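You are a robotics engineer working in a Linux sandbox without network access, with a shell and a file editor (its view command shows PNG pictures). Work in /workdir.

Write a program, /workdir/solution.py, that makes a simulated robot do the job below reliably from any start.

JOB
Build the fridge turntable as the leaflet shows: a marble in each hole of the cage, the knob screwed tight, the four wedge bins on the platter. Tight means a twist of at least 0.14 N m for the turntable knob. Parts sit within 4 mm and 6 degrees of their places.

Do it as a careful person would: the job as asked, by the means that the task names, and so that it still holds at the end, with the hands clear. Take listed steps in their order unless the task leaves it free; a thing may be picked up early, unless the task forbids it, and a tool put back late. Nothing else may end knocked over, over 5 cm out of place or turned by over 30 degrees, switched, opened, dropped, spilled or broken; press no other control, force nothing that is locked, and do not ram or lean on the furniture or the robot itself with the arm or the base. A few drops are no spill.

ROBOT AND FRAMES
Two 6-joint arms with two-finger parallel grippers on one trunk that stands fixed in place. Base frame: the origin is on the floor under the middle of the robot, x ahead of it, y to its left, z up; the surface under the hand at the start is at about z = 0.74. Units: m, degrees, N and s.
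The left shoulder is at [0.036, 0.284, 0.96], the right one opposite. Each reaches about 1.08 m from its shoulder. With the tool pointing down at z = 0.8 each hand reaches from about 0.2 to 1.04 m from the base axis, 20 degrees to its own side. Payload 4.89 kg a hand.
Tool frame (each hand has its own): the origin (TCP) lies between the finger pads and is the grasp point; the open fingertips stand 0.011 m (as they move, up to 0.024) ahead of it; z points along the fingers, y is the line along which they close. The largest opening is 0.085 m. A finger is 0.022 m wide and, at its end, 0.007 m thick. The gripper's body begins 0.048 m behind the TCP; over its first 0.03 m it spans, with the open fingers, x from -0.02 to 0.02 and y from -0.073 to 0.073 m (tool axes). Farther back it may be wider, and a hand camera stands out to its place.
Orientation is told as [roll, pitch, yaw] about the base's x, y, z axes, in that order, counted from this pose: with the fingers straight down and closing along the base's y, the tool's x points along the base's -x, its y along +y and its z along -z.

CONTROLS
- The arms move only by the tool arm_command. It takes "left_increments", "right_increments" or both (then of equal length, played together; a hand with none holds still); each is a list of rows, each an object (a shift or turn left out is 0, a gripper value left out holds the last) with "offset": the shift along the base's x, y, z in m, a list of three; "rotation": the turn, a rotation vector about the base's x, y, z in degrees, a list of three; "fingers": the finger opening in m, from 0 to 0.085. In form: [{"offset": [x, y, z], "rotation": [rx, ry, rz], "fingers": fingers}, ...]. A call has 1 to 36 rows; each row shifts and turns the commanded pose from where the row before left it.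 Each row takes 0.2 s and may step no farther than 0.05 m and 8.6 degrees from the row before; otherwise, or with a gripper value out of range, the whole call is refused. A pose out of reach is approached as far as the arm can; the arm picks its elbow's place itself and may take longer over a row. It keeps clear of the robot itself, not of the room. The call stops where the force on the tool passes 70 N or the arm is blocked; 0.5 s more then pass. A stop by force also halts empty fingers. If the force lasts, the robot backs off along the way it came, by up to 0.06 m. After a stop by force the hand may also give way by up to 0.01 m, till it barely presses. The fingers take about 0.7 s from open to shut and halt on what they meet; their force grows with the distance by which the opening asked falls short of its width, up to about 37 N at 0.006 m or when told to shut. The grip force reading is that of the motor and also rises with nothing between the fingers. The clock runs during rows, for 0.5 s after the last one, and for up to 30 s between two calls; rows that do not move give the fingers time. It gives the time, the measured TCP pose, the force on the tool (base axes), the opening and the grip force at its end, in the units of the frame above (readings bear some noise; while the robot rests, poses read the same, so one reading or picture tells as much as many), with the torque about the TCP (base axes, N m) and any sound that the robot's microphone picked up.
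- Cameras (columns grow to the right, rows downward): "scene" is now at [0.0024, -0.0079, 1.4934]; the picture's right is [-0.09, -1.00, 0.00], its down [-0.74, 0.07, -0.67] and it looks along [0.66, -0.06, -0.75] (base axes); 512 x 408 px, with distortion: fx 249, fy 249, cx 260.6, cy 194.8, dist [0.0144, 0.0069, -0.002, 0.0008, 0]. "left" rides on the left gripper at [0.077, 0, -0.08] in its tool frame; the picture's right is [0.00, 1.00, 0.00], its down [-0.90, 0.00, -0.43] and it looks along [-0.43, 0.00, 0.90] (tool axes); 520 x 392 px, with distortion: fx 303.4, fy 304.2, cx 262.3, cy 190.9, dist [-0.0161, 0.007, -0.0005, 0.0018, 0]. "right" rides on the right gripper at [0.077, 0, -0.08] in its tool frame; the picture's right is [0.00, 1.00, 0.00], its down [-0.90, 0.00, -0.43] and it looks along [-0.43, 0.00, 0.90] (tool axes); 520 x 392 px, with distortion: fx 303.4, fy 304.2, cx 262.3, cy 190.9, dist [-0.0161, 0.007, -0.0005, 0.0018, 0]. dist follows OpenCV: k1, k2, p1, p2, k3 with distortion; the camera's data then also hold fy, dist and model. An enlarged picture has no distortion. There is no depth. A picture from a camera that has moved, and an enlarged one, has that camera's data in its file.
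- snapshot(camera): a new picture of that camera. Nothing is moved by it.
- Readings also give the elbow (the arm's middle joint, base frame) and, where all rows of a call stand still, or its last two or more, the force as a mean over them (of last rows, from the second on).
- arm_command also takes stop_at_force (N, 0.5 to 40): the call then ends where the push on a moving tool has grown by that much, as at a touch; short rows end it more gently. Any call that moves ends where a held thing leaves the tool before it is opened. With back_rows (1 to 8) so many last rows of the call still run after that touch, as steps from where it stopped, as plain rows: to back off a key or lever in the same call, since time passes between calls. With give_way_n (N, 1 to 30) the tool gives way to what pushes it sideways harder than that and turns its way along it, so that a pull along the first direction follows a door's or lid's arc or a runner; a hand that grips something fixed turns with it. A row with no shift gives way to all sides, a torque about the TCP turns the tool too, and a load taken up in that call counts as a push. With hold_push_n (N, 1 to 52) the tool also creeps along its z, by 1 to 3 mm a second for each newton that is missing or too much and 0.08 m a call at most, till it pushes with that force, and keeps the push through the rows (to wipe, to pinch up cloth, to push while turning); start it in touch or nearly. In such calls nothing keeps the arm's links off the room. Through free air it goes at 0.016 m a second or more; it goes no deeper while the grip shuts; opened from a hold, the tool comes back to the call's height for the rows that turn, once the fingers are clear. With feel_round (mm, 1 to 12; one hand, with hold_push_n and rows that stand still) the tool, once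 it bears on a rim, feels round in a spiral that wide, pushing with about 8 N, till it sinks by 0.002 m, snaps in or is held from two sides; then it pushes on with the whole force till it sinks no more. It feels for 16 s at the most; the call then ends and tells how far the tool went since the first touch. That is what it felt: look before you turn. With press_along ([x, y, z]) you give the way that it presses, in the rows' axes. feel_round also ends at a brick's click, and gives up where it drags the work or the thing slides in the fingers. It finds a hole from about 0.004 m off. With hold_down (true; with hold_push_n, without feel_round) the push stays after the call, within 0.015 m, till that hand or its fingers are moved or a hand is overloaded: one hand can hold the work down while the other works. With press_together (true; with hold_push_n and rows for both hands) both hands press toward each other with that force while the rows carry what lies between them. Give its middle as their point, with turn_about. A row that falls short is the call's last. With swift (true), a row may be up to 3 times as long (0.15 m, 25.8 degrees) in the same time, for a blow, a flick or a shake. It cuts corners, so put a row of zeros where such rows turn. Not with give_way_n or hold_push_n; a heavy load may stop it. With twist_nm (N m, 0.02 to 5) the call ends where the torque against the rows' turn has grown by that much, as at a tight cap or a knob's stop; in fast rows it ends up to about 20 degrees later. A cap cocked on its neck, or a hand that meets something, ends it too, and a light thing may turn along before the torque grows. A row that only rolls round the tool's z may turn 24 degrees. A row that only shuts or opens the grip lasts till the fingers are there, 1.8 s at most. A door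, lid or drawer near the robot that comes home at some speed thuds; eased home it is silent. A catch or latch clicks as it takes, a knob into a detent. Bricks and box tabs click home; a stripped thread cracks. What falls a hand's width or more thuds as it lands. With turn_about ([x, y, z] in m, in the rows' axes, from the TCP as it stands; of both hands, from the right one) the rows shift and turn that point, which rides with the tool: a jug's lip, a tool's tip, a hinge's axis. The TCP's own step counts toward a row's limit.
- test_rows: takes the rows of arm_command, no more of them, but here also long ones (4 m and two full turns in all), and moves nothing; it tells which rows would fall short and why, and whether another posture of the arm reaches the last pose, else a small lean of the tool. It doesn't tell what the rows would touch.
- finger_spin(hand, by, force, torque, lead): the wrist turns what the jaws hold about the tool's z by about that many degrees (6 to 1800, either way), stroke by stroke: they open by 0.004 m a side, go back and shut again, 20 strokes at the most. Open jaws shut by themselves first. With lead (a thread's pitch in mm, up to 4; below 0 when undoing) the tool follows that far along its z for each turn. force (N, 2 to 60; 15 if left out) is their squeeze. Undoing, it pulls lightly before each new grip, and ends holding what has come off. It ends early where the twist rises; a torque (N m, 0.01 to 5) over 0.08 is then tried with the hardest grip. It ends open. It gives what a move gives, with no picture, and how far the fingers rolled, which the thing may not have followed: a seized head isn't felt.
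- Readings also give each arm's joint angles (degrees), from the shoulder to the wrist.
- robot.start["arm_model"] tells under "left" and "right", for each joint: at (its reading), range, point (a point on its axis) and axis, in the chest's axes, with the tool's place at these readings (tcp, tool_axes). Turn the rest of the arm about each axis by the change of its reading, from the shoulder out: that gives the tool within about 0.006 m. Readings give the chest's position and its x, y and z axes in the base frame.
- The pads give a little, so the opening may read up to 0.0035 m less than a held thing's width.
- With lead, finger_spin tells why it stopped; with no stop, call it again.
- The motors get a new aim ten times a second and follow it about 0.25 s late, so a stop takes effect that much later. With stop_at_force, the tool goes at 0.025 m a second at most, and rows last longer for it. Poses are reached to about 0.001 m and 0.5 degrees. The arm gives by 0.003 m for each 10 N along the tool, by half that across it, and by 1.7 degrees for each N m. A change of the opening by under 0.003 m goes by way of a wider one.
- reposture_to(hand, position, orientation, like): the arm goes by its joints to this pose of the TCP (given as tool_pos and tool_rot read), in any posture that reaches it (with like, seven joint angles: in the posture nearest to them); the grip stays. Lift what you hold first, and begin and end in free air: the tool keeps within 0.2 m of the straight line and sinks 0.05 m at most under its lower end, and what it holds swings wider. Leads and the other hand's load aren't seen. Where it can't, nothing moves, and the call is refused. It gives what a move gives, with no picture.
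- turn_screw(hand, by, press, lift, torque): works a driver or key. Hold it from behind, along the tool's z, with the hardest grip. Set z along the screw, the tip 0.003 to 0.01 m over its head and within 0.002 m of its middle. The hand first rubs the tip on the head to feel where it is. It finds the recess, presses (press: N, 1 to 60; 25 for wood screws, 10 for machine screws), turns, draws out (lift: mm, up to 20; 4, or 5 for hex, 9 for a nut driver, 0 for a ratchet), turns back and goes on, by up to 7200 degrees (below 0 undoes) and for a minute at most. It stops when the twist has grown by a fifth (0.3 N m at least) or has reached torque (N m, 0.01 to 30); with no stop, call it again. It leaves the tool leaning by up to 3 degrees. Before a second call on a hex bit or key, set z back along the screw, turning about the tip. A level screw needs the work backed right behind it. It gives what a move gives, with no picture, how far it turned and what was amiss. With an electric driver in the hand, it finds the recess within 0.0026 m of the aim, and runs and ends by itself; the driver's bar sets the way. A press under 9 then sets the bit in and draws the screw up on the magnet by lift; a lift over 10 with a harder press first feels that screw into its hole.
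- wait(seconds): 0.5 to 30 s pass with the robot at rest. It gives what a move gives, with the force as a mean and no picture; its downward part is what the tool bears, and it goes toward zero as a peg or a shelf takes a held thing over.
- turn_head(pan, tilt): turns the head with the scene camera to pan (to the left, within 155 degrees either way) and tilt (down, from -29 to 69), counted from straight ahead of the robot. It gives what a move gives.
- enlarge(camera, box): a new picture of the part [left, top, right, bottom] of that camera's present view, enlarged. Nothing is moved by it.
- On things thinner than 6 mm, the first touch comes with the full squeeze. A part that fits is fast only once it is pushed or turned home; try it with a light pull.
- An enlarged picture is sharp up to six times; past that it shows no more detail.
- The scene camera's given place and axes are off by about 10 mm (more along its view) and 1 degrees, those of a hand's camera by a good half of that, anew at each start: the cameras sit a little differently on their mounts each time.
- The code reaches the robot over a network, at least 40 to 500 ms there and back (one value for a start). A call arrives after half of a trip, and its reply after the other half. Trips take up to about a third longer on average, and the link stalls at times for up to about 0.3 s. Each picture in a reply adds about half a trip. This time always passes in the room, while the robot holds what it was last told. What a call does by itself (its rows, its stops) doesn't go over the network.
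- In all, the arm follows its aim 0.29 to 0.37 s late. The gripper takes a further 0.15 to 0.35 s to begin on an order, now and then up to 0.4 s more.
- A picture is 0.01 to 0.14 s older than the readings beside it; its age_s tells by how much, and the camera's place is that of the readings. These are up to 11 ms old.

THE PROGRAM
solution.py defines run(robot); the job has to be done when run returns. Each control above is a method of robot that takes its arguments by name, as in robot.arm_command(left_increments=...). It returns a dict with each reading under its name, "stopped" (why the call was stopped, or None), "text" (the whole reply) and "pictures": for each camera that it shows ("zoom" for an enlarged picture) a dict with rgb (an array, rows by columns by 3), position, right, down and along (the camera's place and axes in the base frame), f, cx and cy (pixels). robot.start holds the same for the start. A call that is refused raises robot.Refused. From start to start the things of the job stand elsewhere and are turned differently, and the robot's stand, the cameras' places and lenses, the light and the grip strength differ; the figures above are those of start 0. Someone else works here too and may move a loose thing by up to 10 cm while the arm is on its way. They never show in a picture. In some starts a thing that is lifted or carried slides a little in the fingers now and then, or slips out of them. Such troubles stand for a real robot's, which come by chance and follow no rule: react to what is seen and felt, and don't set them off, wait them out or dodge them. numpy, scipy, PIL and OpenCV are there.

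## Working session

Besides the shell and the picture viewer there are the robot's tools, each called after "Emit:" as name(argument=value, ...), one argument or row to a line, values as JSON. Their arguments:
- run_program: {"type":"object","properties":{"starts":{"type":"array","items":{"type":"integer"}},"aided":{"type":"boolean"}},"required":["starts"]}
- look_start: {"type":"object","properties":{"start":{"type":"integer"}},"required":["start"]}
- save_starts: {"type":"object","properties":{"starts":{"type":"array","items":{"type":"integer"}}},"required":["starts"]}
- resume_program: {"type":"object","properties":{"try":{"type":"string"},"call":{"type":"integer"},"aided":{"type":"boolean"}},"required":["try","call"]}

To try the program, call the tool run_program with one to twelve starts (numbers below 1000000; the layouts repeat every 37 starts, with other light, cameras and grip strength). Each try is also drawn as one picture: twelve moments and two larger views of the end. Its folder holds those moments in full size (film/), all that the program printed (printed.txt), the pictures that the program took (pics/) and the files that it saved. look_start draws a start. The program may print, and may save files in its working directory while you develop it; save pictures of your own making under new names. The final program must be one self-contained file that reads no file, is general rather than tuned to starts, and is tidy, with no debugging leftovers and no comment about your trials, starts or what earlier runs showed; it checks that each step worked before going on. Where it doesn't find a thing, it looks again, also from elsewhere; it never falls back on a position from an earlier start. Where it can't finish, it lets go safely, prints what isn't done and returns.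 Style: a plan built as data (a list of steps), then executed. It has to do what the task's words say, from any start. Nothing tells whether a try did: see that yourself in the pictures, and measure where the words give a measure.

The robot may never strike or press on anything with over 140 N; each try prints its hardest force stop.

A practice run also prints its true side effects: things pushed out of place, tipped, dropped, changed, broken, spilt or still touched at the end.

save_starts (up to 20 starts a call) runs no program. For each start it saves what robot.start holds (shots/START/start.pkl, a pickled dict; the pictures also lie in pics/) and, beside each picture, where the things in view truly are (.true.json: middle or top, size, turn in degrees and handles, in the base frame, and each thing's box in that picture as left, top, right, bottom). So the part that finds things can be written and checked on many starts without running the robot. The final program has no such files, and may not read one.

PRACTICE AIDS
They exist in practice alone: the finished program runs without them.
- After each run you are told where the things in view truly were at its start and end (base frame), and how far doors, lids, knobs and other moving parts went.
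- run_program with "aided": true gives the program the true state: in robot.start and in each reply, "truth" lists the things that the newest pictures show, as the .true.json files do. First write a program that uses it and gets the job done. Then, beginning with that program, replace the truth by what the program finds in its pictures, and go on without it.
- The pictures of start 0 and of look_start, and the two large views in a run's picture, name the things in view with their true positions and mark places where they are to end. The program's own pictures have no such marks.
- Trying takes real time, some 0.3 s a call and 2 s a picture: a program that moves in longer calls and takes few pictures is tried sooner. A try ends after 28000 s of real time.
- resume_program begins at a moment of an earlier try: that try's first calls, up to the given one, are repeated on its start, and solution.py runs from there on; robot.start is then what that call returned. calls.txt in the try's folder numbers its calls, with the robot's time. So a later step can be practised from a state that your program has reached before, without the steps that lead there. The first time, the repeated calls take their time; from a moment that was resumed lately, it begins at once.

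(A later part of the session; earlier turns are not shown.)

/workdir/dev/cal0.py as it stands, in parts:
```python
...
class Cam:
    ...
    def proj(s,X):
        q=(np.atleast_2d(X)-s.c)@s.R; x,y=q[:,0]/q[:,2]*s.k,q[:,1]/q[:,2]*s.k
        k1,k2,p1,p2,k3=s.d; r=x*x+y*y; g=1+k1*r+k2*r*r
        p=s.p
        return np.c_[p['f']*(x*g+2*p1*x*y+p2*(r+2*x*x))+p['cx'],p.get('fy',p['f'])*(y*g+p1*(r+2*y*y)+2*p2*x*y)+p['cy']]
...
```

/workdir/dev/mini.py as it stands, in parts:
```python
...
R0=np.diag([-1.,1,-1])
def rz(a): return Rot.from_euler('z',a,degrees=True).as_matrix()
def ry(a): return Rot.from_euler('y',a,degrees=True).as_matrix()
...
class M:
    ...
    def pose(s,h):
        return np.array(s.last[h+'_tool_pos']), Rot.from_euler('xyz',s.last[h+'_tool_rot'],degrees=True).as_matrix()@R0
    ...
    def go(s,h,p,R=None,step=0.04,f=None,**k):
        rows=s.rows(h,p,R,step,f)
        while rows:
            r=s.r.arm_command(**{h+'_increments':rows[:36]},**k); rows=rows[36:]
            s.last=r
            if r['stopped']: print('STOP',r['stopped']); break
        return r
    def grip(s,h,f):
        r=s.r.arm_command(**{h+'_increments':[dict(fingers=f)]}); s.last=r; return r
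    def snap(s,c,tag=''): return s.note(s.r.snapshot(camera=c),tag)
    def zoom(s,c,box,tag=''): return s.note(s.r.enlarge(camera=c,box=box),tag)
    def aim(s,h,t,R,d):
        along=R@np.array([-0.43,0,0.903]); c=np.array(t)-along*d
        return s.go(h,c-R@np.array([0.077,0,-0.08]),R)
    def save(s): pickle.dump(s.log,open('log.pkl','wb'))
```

View /workdir/view/a.png

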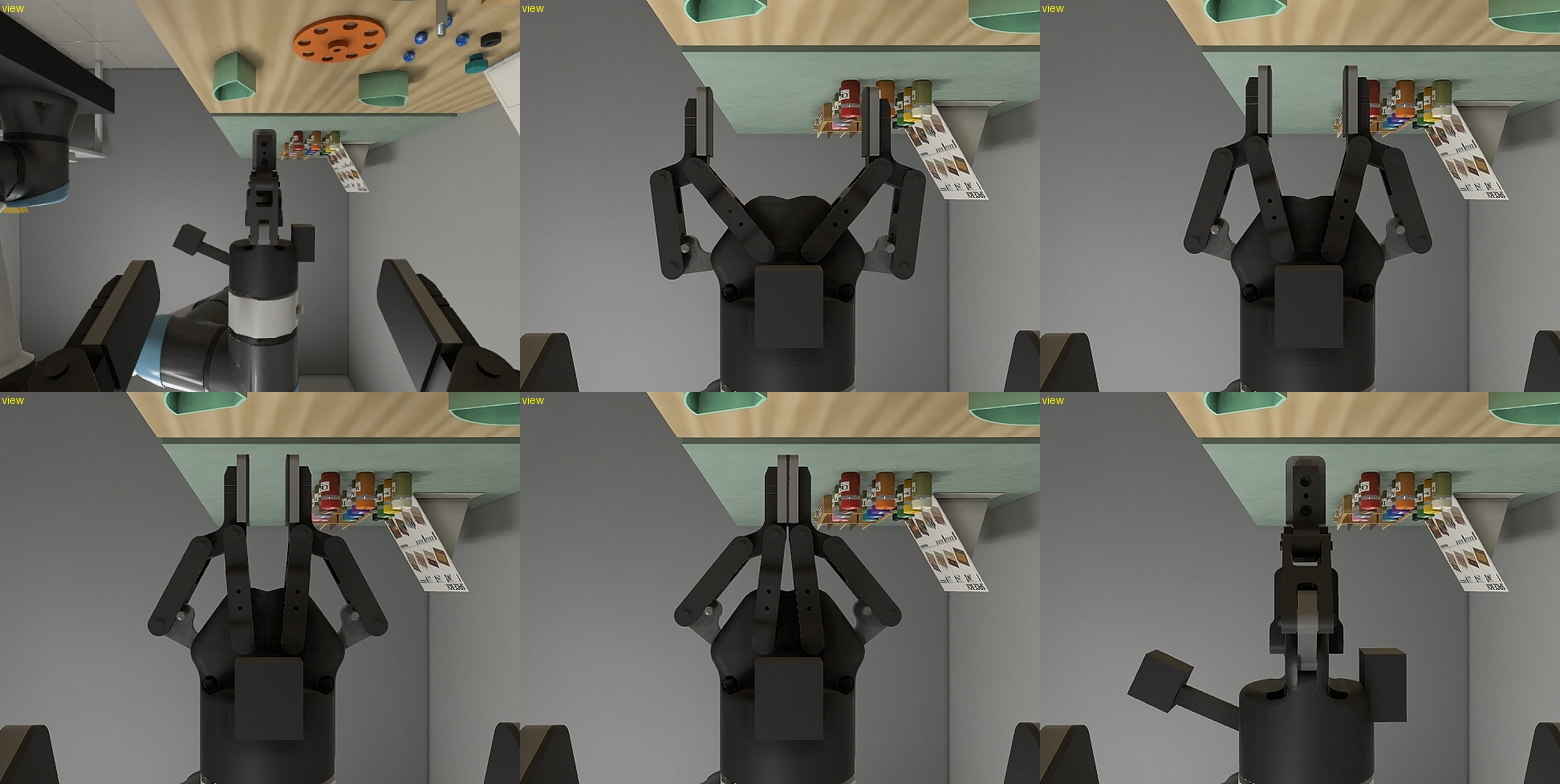

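```bash
cd /workdir && cat > dev/meas.py <<'EOF'
import sys; sys.path.insert(0,'dev')
from cal0 import *
from PIL import Image, ImageDraw
L=pickle.load(open('runs/004_start0/log.pkl','rb'))
m=np.array([-0.0048,0.003,-0.0088,-0.0034,0.005,-0.0076,0])
def cam(i): return Cam(list(L[i][2].values())[0],m)
def rect(c,o,e1,e2,r1,r2,s):
    a,b=np.meshgrid(np.arange(r1[0],r1[1],1/s),np.arange(r2[1],r2[0],-1/s))
    X=np.array(o)+a.reshape(-1,1)*1e-3*np.array(e1)+b.reshape(-1,1)*1e-3*np.array(e2)
    uv=c.proj(X).reshape(a.shape+(2,)).astype(np.float32)
    im=Image.fromarray(cv2.remap(c.p['rgb'],uv[...,0],uv[...,1],cv2.INTER_CUBIC)); d=ImageDraw.Draw(im)
    for x in range(-200,200,5):
        for y in range(-200,200,5):
            px,py=(x-r1[0])*s,(r2[1]-y)*s
            if x%10==0 and y%10==0: d.line([px-2,py,px+2,py],fill='red'); d.line([px,py-2,px,py+2],fill='red')
            else: d.point([px,py],fill='yellow')
        if x%10==0: d.text(((x-r1[0])*s,0),str(x),fill='white'); d.text((0,(r2[1]-x)*s-5),str(x),fill='white')
    return im
def side(c,o,r1,r2,s):
    d=np.array(o)-c.c; d[2]=0; d/=np.linalg.norm(d)
    return rect(c,o,[d[1],-d[0],0],[0,0,1],r1,r2,s)
def circ(ids,x0,rs=(4,3,2,2)):
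    x=np.array(x0,float); a=np.linspace(0,2*np.pi,120,endpoint=False)
    P=lambda x,da=0:np.c_[x[0]+x[3]*np.cos(a+da),x[1]+x[3]*np.sin(a+da),np.full(len(a),x[2])]
    for r in rs:
        O=[]
        for i in ids:
            c=cam(i); q=c.proj(P(x)); t=c.proj(P(x,0.01))-q; t/=np.linalg.norm(t,axis=1)[:,None]; n=t[:,::-1]*[1,-1]
            ss=np.arange(-r,r+.01,0.1); g=q[:,None]+ss[None,:,None]*n[:,None]
            im=cv2.GaussianBlur(c.p['rgb'].astype(np.float32),(0,0),0.6)
            f=lambda g:cv2.remap(im,g[...,0].astype(np.float32),g[...,1].astype(np.float32),cv2.INTER_CUBIC)
            G=np.linalg.norm(f(g+.6*n[:,None])-f(g-.6*n[:,None]),axis=2); k=G.argmax(1)
            ok=(k>0)&(k<len(ss)-1)&(G.max(1)>5)
            O.append((c,g[np.arange(len(a)),k],n,ok))
        s=least_squares(lambda x:np.concatenate([((c.proj(P(x))-e)*n).sum(1)[ok] for c,e,n,ok in O]),x,loss='cauchy',f_scale=0.5,x_scale=0.001); x=s.x
    return np.round(x*1000,2),np.median(abs(s.fun)).round(2)
if __name__=='__main__':
    for n,ids,x in [('cage top',[20,21,22,3,5],[.6765,-.291,.746,.075]),('cage hub',[20,21,22],[.6765,-.291,.758,.017]),('cage cham',[20,21,22],[.6765,-.291,.758,.007]),('cage bore',[21,22],[.6765,-.291,.7565,.0054]),
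        ('base out',[23,24,25],[.727,-.074,.752,.085]),('base in',[23,24,25],[.727,-.074,.752,.081]),
        ('pl out',[31,32,33],[.692,.177,.761,.110]),('pl in',[31,32,33],[.692,.177,.761,.107]),('pl hub',[31,32,33],[.692,.177,.79,.016]),('pl cham',[31,32,33],[.692,.177,.79,.0072]),
        ('spacer',[26,27],[.929,-.276,.752,.0135]),('spacer in',[26,27],[.929,-.276,.752,.006])]:
        print(n,*circ(ids,x))
    side(cam(23),[.727,-.074,.74],(-20,20),(0,110),7).save('view/m0.png')
    side(cam(26),[.956,-.349,.74],(-25,25),(-5,45),8).save('view/m1.png')
    a=np.radians(-159); e1=[np.cos(a),np.sin(a),0]; e2=[-np.sin(a),np.cos(a),0]
    rect(cam(30),[.825,-.471,.795],e1,e2,(-60,60),(-60,60),6).save('view/m2.png')
    a=np.radians(108); e1=[np.cos(a),np.sin(a),0]; e2=[-np.sin(a),np.cos(a),0]
    rect(cam(33),[.692,.177,.74],e1,[0,0,1],(-20,115),(-10,55),5).save('view/m3.png')
    rect(cam(32),[.692,.177,.754],e1,e2,(-20,115),(-20,20),5).save('view/m4.png')
    M=Image.new('RGB',(1680,930))
    for i,p in enumerate([(0,0),(1005,0),(282,0),(1005,402),(1005,730)]): M.paste(Image.open(f'view/m{i}.png'),p)
    M.save('view/a.png')
EOF
python3 dev/meas.py
```

```text
cage top [ 676.1  -291.    746.63   75.99] 0.2
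cage hub [ 676.08 -290.99  757.65   17.  ] 0.21
cage cham [ 676.53 -290.36  757.51    6.72] 0.46
cage bore [ 676.14 -291.    755.96    5.69] 0.18
base out [727.05 -74.18 754.1   84.64] 0.23
base in [726.93 -74.22 754.61  80.87] 0.11
pl out [692.55 176.26 759.56 110.04] 0.2
pl in [694.18 176.77 759.54 108.87] 0.41
pl hub [692.61 176.37 789.34  16.02] 0.2
pl cham [691.15 175.83 789.42   6.42] 0.39
spacer [ 928.67 -276.3   751.8    13.94] 0.12
spacer in [ 929.39 -276.17  751.51    6.73] 0.27
```

View /workdir/view/a.png

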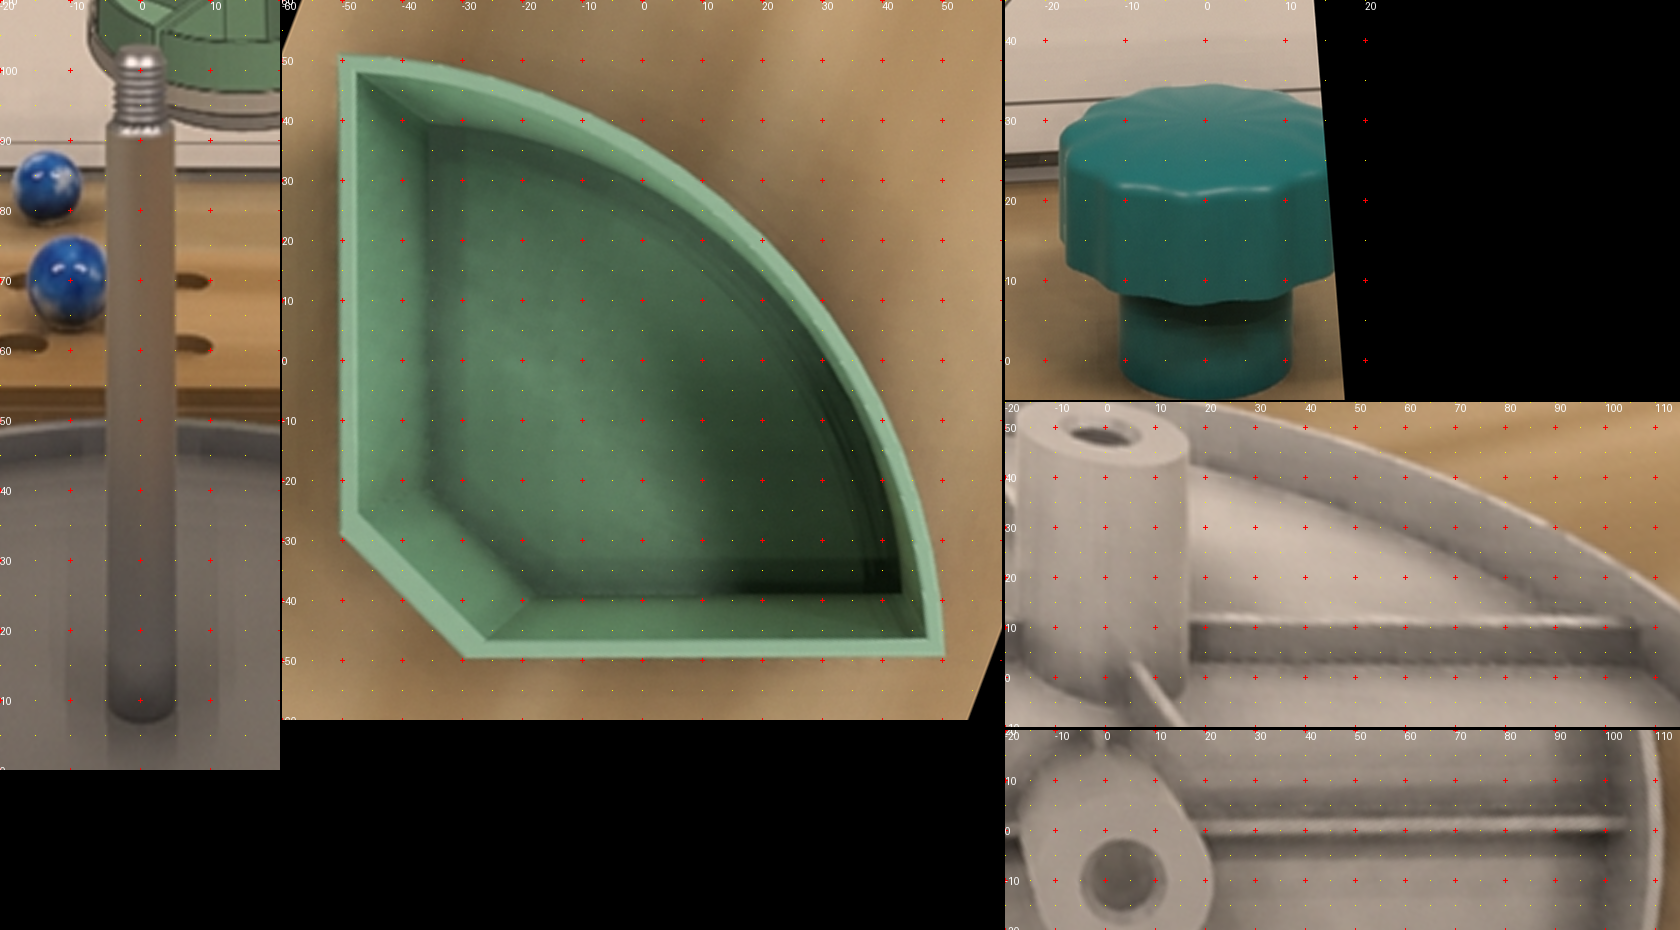

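```bash
cd /workdir && cat > dev/proto.py <<'EOF'
def tip(w): return 0.0243-0.057*(1-np.sqrt(1-((w/2-0.005)/0.057)**2))
class P(M):
    def fine(s,h,p,R,v=False):
        for i in range(4):
            s.go(h,p,R,0.02)
            q,Q=s.pose(h); e=(q-p)*1000; w=Rot.from_matrix(Q@R.T).as_rotvec(degrees=True)
            if v: print('   fine',i,e.round(2),w.round(2))
            if np.abs(e).max()<0.25 and np.abs(w).max()<0.15: break
    def st(s,h,tag):
        r=s.last; extra=[l for l in r['text'].split('\n') if not l.startswith(('left_','right_','chest','head','clock','left joints','right joints'))]
        print(tag,r['clock'],r[h+'_tool_pos'],r[h+'_tool_rot'],'F',r[h+'_force'],'T',r[h+'_ft_torque'],'w',r[h+'_width'],r[h+'_gripper_force'],r['stopped'],extra)
    def truth(s,cam,name):
        r=s.snap(cam); l=[t for t in r['truth'] if t['name']==name]
        print('  truth',name,[(t['centre'],t['yaw'],t['tilt']) for t in l]); return l
    def up(s,h,z):
        p,R=s.pose(h); s.go(h,[p[0],p[1],z],R,0.02)
    def pick(s,h,p,R,w,name):
        p=np.array(p)
        s.go(h,[p[0],p[1],0.9],R,f=w); s.fine(h,p+[0,0,0.03],R); s.fine(h,p,R,True)
        s.st(h,name+' at'); s.grip(h,0); s.st(h,name+' shut'); s.up(h,0.91); s.st(h,name+' up')
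    def down(s,h,z,step=0.002,F=5):
        p,R=s.pose(h); s.go(h,[p[0],p[1],z],R,step,stop_at_force=F); s.st(h,'  down')
def run(robot):
    m=P(robot); T=robot.start['truth']
    g=lambda n:[t for t in T if t['name']==n]
    B=np.array([0.727,-0.0742]); c=np.array([0.6762,-0.291])
    m.go('left',[0.5,0.45,1.05],R0)
    R=ry(-35)@R0; a=np.radians(35)
    corner=R@np.array([0.009,0,tip(0.034)-0.001])
    p=np.r_[c,0.7485]-corner
    m.pick('right',p,R,0.046,'cage'); m.snap('right')
    q=np.r_[B,0.853+0.0085]-corner
    m.go('right',[q[0],q[1],0.91],R); m.fine('right',q,R,True); m.snap('right')
    m.down('right',q[2]-0.03,0.001); m.down('right',p[2]+0.008,0.002); m.zoom('scene',[200,120,320,220])
    m.grip('right',0.046); m.go('right',m.pose('right')[0]-R[:,2]*0.06,R,0.01); m.up('right',0.92)
    m.aim('right',np.r_[B,0.75],R0,0.3)
    t=m.truth('right','marble cage')[0]
    ms=[np.array(t['centre']) for t in g('marble')]+[np.array([0.976,-0.042,0.75])]
    ms.sort(key=lambda p:p[1])
    for k,p in enumerate(ms):
        h='right' if p[1]<0.1 else 'left'
        if h=='left': m.go('right',[0.5,-0.45,1.05],R0)
        d=p[:2]-[0.06,0.42 if h=='left' else -0.42]; far=np.linalg.norm(d)>0.9
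        yaw=np.degrees(np.arctan2(d[1],d[0]))
        R=rz(yaw)@ry(-35)@R0 if far else rz(80)@R0
        off=np.array([0,0,0.017])
        m.pick(h,p-R@off+[0,0,0.003*far],R,0.034,'marble')
        a=(t['yaw']+45*k); H=B+0.058*np.array([np.cos(np.radians(a)),np.sin(np.radians(a))])
        yaw=(a+180+180)%360-180
        if abs(yaw)>140: yaw=np.sign(yaw)*140
        R=rz(yaw)@R0
        m.go(h,np.r_[H,0.91],rz(yaw/2)@R0); m.go(h,np.r_[H,0.91],R); m.fine(h,np.r_[H,0.79],R); m.down(h,0.7815,0.001)
        m.grip(h,0.028); m.up(h,0.91)
    m.truth('left','marble')
    h='left'; p=np.array([0.6924,0.1765,0.79-0.02+tip(0.032)])
    m.pick(h,p,R0,0.05,'platter'); m.up(h,0.93);m.snap(h)
    m.go(h,np.r_[B,0.93],R0); m.fine(h,np.r_[B,p[2]+0.11],R0,True); m.down(h,p[2]+0.08,0.001); m.down(h,p[2]+0.027); m.grip(h,0.05); m.up(h,0.95); m.truth(h,'turntable platter')
    m.go('left',[0.5,0.45,1.05],R0)
    h='right'; p=np.array([0.9287,-0.2763,0.742+tip(0.028)])
    m.pick(h,p,R0,0.044,'spacer');m.snap(h)
    m.go(h,np.r_[B,0.91],R0); m.fine(h,np.r_[B,p[2]+0.11],R0,True); m.down(h,p[2]+0.078,0.001); m.grip(h,0.04); m.up(h,0.95); m.truth(h,'spacer')
    p=np.array([0.956,-0.349,0.753+tip(0.036)])
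    m.pick(h,p,R0,0.052,'knob');m.snap(h)
    m.go(h,np.r_[B,0.91],R0); m.fine(h,np.r_[B,p[2]+0.11],R0,True); m.down(h,p[2]+0.09,0.0007,3)
    m.truth(h,'turntable knob')
    for i in range(3):
        m.last=robot.finger_spin(hand=h,by=1800,force=20,torque=0.22,lead=1.5); m.st(h,'spin')
        m.truth(h,'turntable knob')
        if 'twist' in m.last['text'] : break
    m.up(h,0.98); t=m.truth(h,'turntable platter')[0]
    bins=sorted(g('wedge bin'),key=lambda t:t['centre'][1])
    for k,b in enumerate(bins[:2]):
        ya=b['yaw']+45; u=rz(ya)[:2,0]
        p=np.r_[np.array(b['centre'][:2])+u*(0.1025-0.0535*2**.5),0.795-0.025+0.024]
        wrap=lambda a:(a+90)%180-90
        y0=wrap(ya+90)
        m.pick(h,p,rz(y0)@R0,0.03,'bin'); m.up(h,0.95); m.snap(h)
        yb=t['yaw']+45+90*k; y1=(y0+yb-ya+180)%360-180
        q=B+rz(yb)[:2,0]*0.1033
        m.go(h,np.r_[q,0.95],R0);m.go(h,np.r_[q,0.95],rz(y1)@R0); m.fine(h,np.r_[q,p[2]+0.06],rz(y1)@R0); m.down(h,p[2]+0.031,0.001); m.grip(h,0.02); m.up(h,0.98)
        m.truth(h,'wedge bin'); m.truth(h,'turntable platter')
    m.save()
EOF
cat dev/mini.py dev/proto.py > solution.py
```

```text
(no output)
```

Emit:
run_program(
  starts=[0],
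  aided=true,
)

```text
start 0: the program ran to its end; ended at 623 s after 310 calls; force stops 0; side effects: none; picture: runs/005_start0/film.png
truly, at the start (base frame, m): turntable base middle [0.727, -0.074, 0.792], turned -90.0 degrees; marble cage middle [0.676, -0.291, 0.749], turned -95.0 degrees; marble middle [1.023, 0.205, 0.75], turned -157.0 degrees; marble middle [0.804, -0.262, 0.75], turned 46.0 degrees; marble middle [0.558, -0.118, 0.75], turned 40.0 degrees; marble middle [0.815, -0.215, 0.75], turned -147.0 degrees; marble middle [0.876, -0.268, 0.75], turned -19.0 degrees; marble middle [0.818, -0.33, 0.75], turned -11.0 degrees; marble middle [0.873, -0.055, 0.759], turned -13.0 degrees; turntable platter middle [0.692, 0.177, 0.765], turned 108.0 degrees; spacer middle [0.929, -0.276, 0.746], turned -154.0 degrees; wedge bin middle [0.475, -0.395, 0.767], turned 114.0 degrees; wedge bin middle [0.825, -0.471, 0.767], turned -159.0 degrees; wedge bin middle [0.979, 0.096, 0.767], turned -95.0 degrees; wedge bin middle [0.935, 0.286, 0.767], turned -87.0 degrees; turntable knob middle [0.956, -0.349, 0.755], turned 17.0 degrees
truly, at the end (base frame, m): turntable base middle [0.726, -0.074, 0.792], turned -91.0 degrees; marble cage middle [0.726, -0.074, 0.759], turned -97.0 degrees; marble middle [0.68, -0.112, 0.76], turned -101.0 degrees; marble middle [0.668, -0.066, 0.76], turned 114.0 degrees; marble middle [0.785, -0.08, 0.76], turned 104.0 degrees; marble middle [0.558, -0.118, 0.75], turned 40.0 degrees; marble middle [0.771, -0.037, 0.76], turned -9.0 degrees; marble middle [0.763, -0.12, 0.76], turned 13.0 degrees; marble middle [0.69, -0.029, 0.76], turned -142.0 degrees; turntable platter middle [0.726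, -0.073, 0.795], turned 107.0 degrees; spacer middle [0.726, -0.074, 0.826], turned -154.0 degrees; wedge bin middle [0.475, -0.395, 0.767], turned 114.0 degrees; wedge bin middle [0.658, -0.038, 0.801], turned 108.0 degrees; wedge bin middle [0.979, 0.096, 0.767], turned -95.0 degrees; wedge bin middle [0.937, 0.286, 0.767], turned -87.0 degrees; turntable knob middle [0.726, -0.074, 0.848], turned -112.0 degrees
 0.01, 0.01] w 0.0519 0.1 None ['fingers rolled: 900.0', 'strokes: 6']
  truth turntable knob [([0.727, -0.074, 0.85], -113.0, 0)]
spin 548.7 [0.7265, -0.0736, 0.874] [-0.7, 0.4, -68.5] F [-0.8, 0.3, 0.4] T [-0.02, -0.04, 0.01] w 0.0528 0.2 the twist at the wrist rose to the torque asked for ['fingers rolled: 306.0', 'strokes: 4', 'stopped: the twist at the wrist rose to the torque asked for']
  truth turntable knob [([0.726, -0.074, 0.848], -112.0, 0)]
  truth turntable platter [([0.727, -0.074, 0.795], 107.0, 0)]
   fine 0 [-0.28  0.12 -0.6 ] [-0.13 -0.05 -0.  ]
   fine 1 [ 0.42 -0.48  0.5 ] [-0.13 -0.05 -0.  ]
   fine 2 [-0.48  1.02 -0.8 ] [-0.13 -0.05 -0.  ]
   fine 3 [ 1.12 -0.38  0.5 ] [ 0.35  0.28 -0.  ]
bin at 561.1 [0.8152, -0.4959, 0.7945] [0.2, 0.4, -24.0] F [-0.6, 0.6, 0.6] T [0.02, -0.01, 0.0] w 0.03 0.1 None []
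bin shut 562.6 [0.8138, -0.4956, 0.7947] [0.2, 0.5, -24.0] F [-0.4, -0.6, 0.7] T [-0.02, 0.02, -0.03] w 0.0042 33.9 None []
bin up 564.4 [0.8145, -0.4978, 0.9084] [0.2, 0.5, -24.0] F [0.2, -0.2, -0.3] T [-0.04, 0.03, 0.0] w 0.0042 33.4 None []
  down 583.3 [0.6351, -0.0253, 0.8278] [0.5, 0.1, -117.8] F [-0.3, 0.0, 3.5] T [0.06, -0.06, 0.01] w 0.0042 33.6 None []
  truth wedge bin [([0.475, -0.395, 0.767], 114.0, 0), ([0.658, -0.038, 0.801], 108.0, 0), ([0.979, 0.096, 0.767], -95.0, 0), ([0.937, 0.286, 0.767], -87.0, 0)]
  truth turntable platter [([0.726, -0.073, 0.795], 107.0, 0)]
   fine 0 [139.46 262.48 164.7 ] [  0.27  -1.16 132.1 ]
   fine 1 [139.46 260.28 163.5 ] [  0.17  -1.25 131.6 ]
   fine 2 [139.56 259.38 163.5 ] [  0.17  -1.25 131.6 ]
   fine 3 [139.56 256.98 162.6 ] [  0.88  -1.43 131.  ]
bin at 595.8 [0.5895, -0.1284, 0.9566] [-1.3, 0.3, -160.0] F [0.3, -0.5, -0.1] T [-0.02, 0.03, 0.04] w 0.0299 0.1 None ['right hand out of reach, approached as far as the arm can: row 1 (row 1: joint 6 at its end (1 is at the shoulder); short by 0.018 m and 8.0 degrees)']
bin shut 597.3 [0.5894, -0.1282, 0.9566] [-1.3, 0.3, -160.0] F [0.5, 0.5, 0.4] T [-0.02, 0.04, 0.01] w 0.0 30.1 None []
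bin up 598.5 [0.5891, -0.1287, 0.9099] [-1.3, 0.3, -160.0] F [0.3, -0.2, 0.8] T [0.02, 0.0, 0.02] w 0.0 29.8 None []
  down 619.6 [0.6792, -0.1665, 0.8256] [-0.1, 0.1, 151.9] F [1.1, 0.5, 0.5] T [0.0, -0.05, 0.02] w 0.0 29.9 None []
  truth wedge bin [([0.475, -0.395, 0.767], 114.0, 0), ([0.658, -0.038, 0.801], 108.0, 0), ([0.979, 0.096, 0.767], -95.0, 0), ([0.937, 0.286, 0.767], -87.0, 0)]
  truth turntable platter [([0.726, -0.073, 0.795], 107.0, 0)]
```

```bash
cd /workdir; head -32 runs/005_start0/printed.txt | cut -c1-220; echo ...; grep -v fine runs/005_start0/printed.txt | sed -n '16,62p' | grep -v 'marble at\|marble shut'| cut -c1-330; ls runs/005_start0/pics/*.png | xargs -n1 basename | tr '\n' ' '
```

```text
   fine 0 [ 0.46  0.2  -0.1 ] [0.08 0.3  0.26]
   fine 1 [-0.64  0.1  -0.4 ] [-0.  -0.1 -0.3]
   fine 2 [0.66 0.   0.1 ] [ 0.  -0.2  0.3]
   fine 3 [-0.54  0.   -0.1 ] [ 0.08  0.2  -0.24]
cage at 12.7 [0.6704, -0.291, 0.7716] [0.1, -34.8, -0.3] F [0.1, 0.1, 0.4] T [-0.01, -0.03, -0.02] w 0.0463 0.1 None []
cage shut 14.7 [0.6703, -0.2907, 0.7723] [-0.1, -34.8, -0.2] F [-0.1, 0.8, 1.0] T [-0.12, -0.09, -0.06] w 0.0336 36.5 None []
cage up 16.8 [0.6706, -0.2924, 0.911] [0.1, -34.8, -0.3] F [0.0, -0.1, -0.3] T [0.01, 0.02, 0.02] w 0.0336 37.0 None []
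   fine 0 [ 0.06 -0.3   1.2 ] [-0.08 -0.2   0.14]
   fine 1 [ 0.16 -0.2  -1.6 ] [-0.08 -0.2   0.14]
   fine 2 [ 0.26 -0.1   0.3 ] [-0.08  0.4  -0.36]
   fine 3 [-0.44 -0.3   0.3 ] [ 0.41 -0.2   0.19]
  down 29.2 [0.7202, -0.0734, 0.8552] [0.5, -35.2, -0.1] F [-0.4, 0.0, -1.3] T [0.0, -0.01, 0.03] w 0.0336 36.6 None []
STOP stopped in row 2 (right hand): the force on the tool changed by as much as was asked; the commanded pose now lies on the row's line, as far along as the tool got
  down 38.3 [0.7206, -0.0733, 0.7824] [0.1, -35.2, 0.1] F [0.0, 0.1, 1.0] T [-0.1, -0.04, -0.03] w 0.0336 36.9 stopped in row 2 (right hand): the force on the tool changed by as much as was asked; the commanded pose now 
  truth marble cage [([0.727, -0.073, 0.759], -95.0, 0)]
   fine 0 [-1.1  0.5 -0.1] [ 0.06 -0.21 -0.1 ]
   fine 1 [ 0.  -0.6  0.1] [ 0.06 -0.21 -0.1 ]
   fine 2 [ 0.  -0.5  0. ] [ 0.07  0.39 -0.1 ]
   fine 3 [0.3 0.7 0. ] [ 0.06 -0.21  0.4 ]
marble at 55.6 [0.8183, -0.3293, 0.767] [-0.2, -0.1, 80.4] F [0.9, -0.4, 0.6] T [-0.01, -0.01, 0.02] w 0.0339 0.0 None []
marble shut 57.0 [0.8182, -0.3293, 0.767] [-0.2, -0.1, 80.4] F [0.6, 0.0, -0.3] T [-0.01, 0.01, -0.01] w 0.0196 36.8 None []
marble up 59.3 [0.8174, -0.3303, 0.9095] [-0.1, -0.1, 80.4] F [-0.3, 0.0, -0.4] T [0.01, 0.02, -0.02] w 0.0196 37.0 None []
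  down 70.2 [0.7221, -0.1327, 0.7809] [0.0, 0.4, 85.3] F [0.6, -0.2, 0.6] T [0.02, 0.02, 0.01] w 0.0196 37.1 None []
   fine 0 [0.  0.  2.2] [ 0.08 -0.12  0.1 ]
   fine 1 [ 0.1 -0.2 -0.4] [ 0.17  0.38 -0.4 ]
   fine 2 [ 0.1 -0.2 -0.3] [ 0.08 -0.12  0.1 ]
   fine 3 [ 0.1 -0.3 -0.4] [-0.41 -0.03  0.1 ]
marble at 83.7 [0.8761, -0.2683, 0.7666] [-0.1, 0.4, 80.1] F [-0.2, 0.5, -0.2] T [0.0, 0.01, 0.0] w 0.0337 0.2 None []
marble shut 85.2 [0.8761, -0.2683, 0.7666] [-0.1, 0.4, 80.1] F [0.1, 0.1, -0.7] T [-0.02, -0.01, -0.01] w 0.0198 36.9 None []
marble up 87.4 [0.8751, -0.2677, 0.9098] [-0.1, 0.4, 80.1] F [-0.2, 0.4, 0.4] T [-0.01, 0.01, 0.0] w 0.0198 36.5 None []
  down 98.5 [0.7635, -0.1198, 0.7823] [0.2, -0.4, 130.3] F [-0.2, -0.1, 0.4] T [0.03, -0.05, -0.01] w 0.0198 36.7 None []
   fine 0 [ 1.2  1.2 -0.9] [-0.03 -0.2   0.  ]
...
marble up 115.4 [0.8035, -0.2626, 0.9088] [0.3, 0.0, 80.0] F [0.6, -0.1, 0.0] T [-0.04, 0.02, 0.01] w 0.0195 37.0 None []
  down 126.2 [0.786, -0.0787, 0.7827] [-0.1, -0.1, 140.0] F [0.2, 0.4, 0.3] T [-0.01, 0.03, 0.01] w 0.0195 36.0 None []
marble up 144.1 [0.815, -0.2144, 0.9104] [-0.4, 0.5, 79.7] F [-0.1, -0.1, -0.8] T [-0.02, 0.01, 0.03] w 0.0193 37.4 None []
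  down 157.6 [0.7715, -0.0358, 0.7828] [0.0, 0.0, -139.9] F [0.0, 0.1, -0.1] T [-0.01, -0.01, 0.01] w 0.0193 36.6 None []
marble up 171.3 [0.7395, -0.0588, 0.9103] [-1.7, -0.1, -157.7] F [-0.2, 0.3, -0.3] T [0.04, 0.01, 0.01] w 0.0 30.1 None []
  down 183.6 [0.7334, -0.016, 0.7801] [0.3, 0.3, -94.8] F [-0.4, -1.2, -0.7] T [0.02, -0.05, -0.03] w 0.0 30.0 None []
marble up 203.2 [0.8738, -0.055, 0.9094] [-0.2, 0.2, 79.6] F [-0.7, -0.2, -0.7] T [-0.01, -0.03, 0.01] w 0.0196 36.4 None []
  down 215.0 [0.6898, -0.0309, 0.7813] [-0.1, 0.5, -50.3] F [0.2, 0.3, -0.6] T [-0.02, 0.02, 0.01] w 0.0196 36.1 None []
marble up 232.4 [0.9677, -0.0466, 0.9095] [0.2, -34.6, 22.3] F [1.3, -0.1, -1.0] T [-0.01, 0.03, -0.03] w 0.0201 36.8 None []
  down 242.4 [0.6691, -0.0693, 0.7813] [0.0, -0.2, -5.1] F [0.3, -0.1, -0.8] T [0.03, 0.0, -0.01] w 0.0201 36.8 None []
marble up 265.5 [1.017, 0.2066, 0.8901] [-0.3, -38.9, -12.7] F [0.7, -0.8, -0.1] T [0.02, 0.01, 0.02] w 0.0198 36.3 None []
STOP stopped in row 10 (left hand): the force on the tool changed by as much as was asked; the commanded pose now lies on the row's line, as far along as the tool got
  down 277.2 [0.6835, -0.1117, 0.7834] [0.3, -0.2, 39.9] F [0.4, 0.8, 0.6] T [0.02, 0.01, -0.04] w 0.0198 36.6 stopped in row 10 (left hand): the force on the tool changed by as much as was asked; the commanded pose now lies on the row's line, as far along as the tool got ["stopped in row 10 (left hand): the force on the tool ch
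  truth marble [([0.681, -0.114, 0.76], -100.0, 35), ([0.669, -0.067, 0.76], 116.0, 43), ([0.785, -0.079, 0.76], 105.0, 18), ([0.558, -0.118, 0.75], 40.0, 0), ([0.771, -0.037, 0.76], -8.0, 13), ([0.764, -0.12, 0.76], 14.0, 7), ([0.719, -0.131, 0.76], -17.0, 16), ([0.69, -0.03, 0.76], -142.0, 5)]
platter at 293.1 [0.6927, 0.1773, 0.7928] [0.2, -0.2, -0.2] F [0.6, 0.7, 0.1] T [0.01, -0.02, -0.02] w 0.05 0.0 None []
platter shut 294.6 [0.6919, 0.1772, 0.7934] [0.2, 0.1, -0.2] F [-0.7, -0.6, -0.2] T [0.04, -0.22, 0.06] w 0.0302 37.2 None []
platter up 296.5 [0.6922, 0.1764, 0.9093] [0.2, 0.3, -0.2] F [0.6, 0.3, -2.4] T [-0.02, 0.02, -0.02] w 0.0302 37.0 None []
STOP stopped in row 23 (left hand): the force on the tool changed by as much as was asked; the commanded pose now lies on the row's line, as far along as the tool got
  down 308.6 [0.7271, -0.0735, 0.8837] [-0.2, 0.0, -0.2] F [1.0, 0.0, -1.9] T [0.0, 0.04, -0.02] w 0.0302 36.4 stopped in row 23 (left hand): the force on the tool changed by as much as was asked; the commanded pose now lies on the row's line, as far along as the tool got ["stopped in row 23 (left hand): the force on the tool ch
STOP stopped in row 26 (left hand): the force on the tool changed by as much as was asked; the commanded pose now lies on the row's line, as far along as the tool got
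  down 314.4 [0.7272, -0.0737, 0.8371] [-0.2, 0.0, -0.2] F [-1.8, -0.1, -2.1] T [0.03, 0.04, 0.0] w 0.0302 36.6 stopped in row 26 (left hand): the force on the tool changed by as much as was asked; the commanded pose now lies on the row's line, as far along as the tool got ["stopped in row 26 (left hand): the force on the tool c
  truth turntable platter [([0.727, -0.074, 0.795], 108.0, 0)]
spacer at 332.6 [0.9289, -0.2765, 0.7663] [-0.1, -0.1, 0.0] F [-0.8, 0.9, -0.7] T [0.0, 0.0, 0.02] w 0.0442 0.1 None []
spacer shut 334.1 [0.9288, -0.2765, 0.7666] [0.0, 0.0, 0.0] F [0.2, 0.0, 0.7] T [0.03, -0.02, 0.03] w 0.0274 37.3 None []
spacer up 336.3 [0.9276, -0.2757, 0.9095] [-0.1, 0.1, 0.0] F [-0.6, 0.5, -1.1] T [0.0, 0.02, 0.01] w 0.0274 36.9 None []
STOP stopped in row 33 (right hand): the force on the tool changed by as much as was asked; the commanded pose now lies on the row's line, as far along as the tool got
  down 349.7 [0.7267, -0.0744, 0.8467] [-0.1, 0.2, 0.0] F [-0.1, 0.8, 1.3] T [0.03, -0.02, 0.01] w 0.0274 36.8 stopped in row 33 (right hand): the force on the tool changed by as much as was asked; the commanded pose now lies on the row's line, as far along as the tool got ["stopped in row 33 (right hand): the force on the tool 
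  truth spacer [([0.727, -0.074, 0.826], -154.0, 0)]
knob at 363.3 [0.9554, -0.3492, 0.7765] [-0.1, -0.1, 0.0] F [-0.4, -0.4, -0.1] T [-0.05, -0.02, -0.01] w 0.0522 0.1 None []
knob shut 365.4 [0.9554, -0.3492, 0.7768] [-0.1, 0.0, 0.1] F [0.4, 0.2, 3.3] T [0.0, 0.02, 0.03] w 0.0362 36.7 None []
knob up 367.4 [0.9541, -0.3499, 0.9087] [-0.1, 0.0, 0.0] F [0.1, -0.1, -0.5] T [0.0, 0.0, -0.03] w 0.0362 36.7 None []
STOP stopped in row 12 (right hand): the force on the tool changed by as much as was asked; the commanded pose now lies on the row's line, as far along as the tool got
  down 376.5 [0.7271, -0.0738, 0.8789] [-0.2, -0.1, 0.0] F [0.2, 0.0, 0.5] T [-0.03, -0.03, -0.01] w 0.0362 36.6 stopped in row 12 (right hand): the force on the tool changed by as much as was asked; the commanded pose now lies on the row's line, as far along as the tool got ["stopped in row 12 (right hand): the force on the too
  truth turntable knob [([0.727, -0.074, 0.857], 17.0, 4)]
spin 442.9 [0.7264, -0.074, 0.8758] [0.2, -0.7, -129.4] F [-0.3, 0.8, -0.3] T [0.02, 0.01, 0.03] w 0.053 0.1 None ['fingers rolled: 1030.0', 'strokes: 7']
000_left.png 000_right.png 000_scene.png 015_right.png 022_right.png 028_zoom.png 034_right.png 223_left.png 237_left.png 248_left.png 262_right.png 272_right.png 284_right.png 292_right.png 295_right.png 298_right.png 301_right.png 303_right.png 316_right.png 327_right.png 328_right.png 341_right.png 352_right.png 353_right.png 
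```

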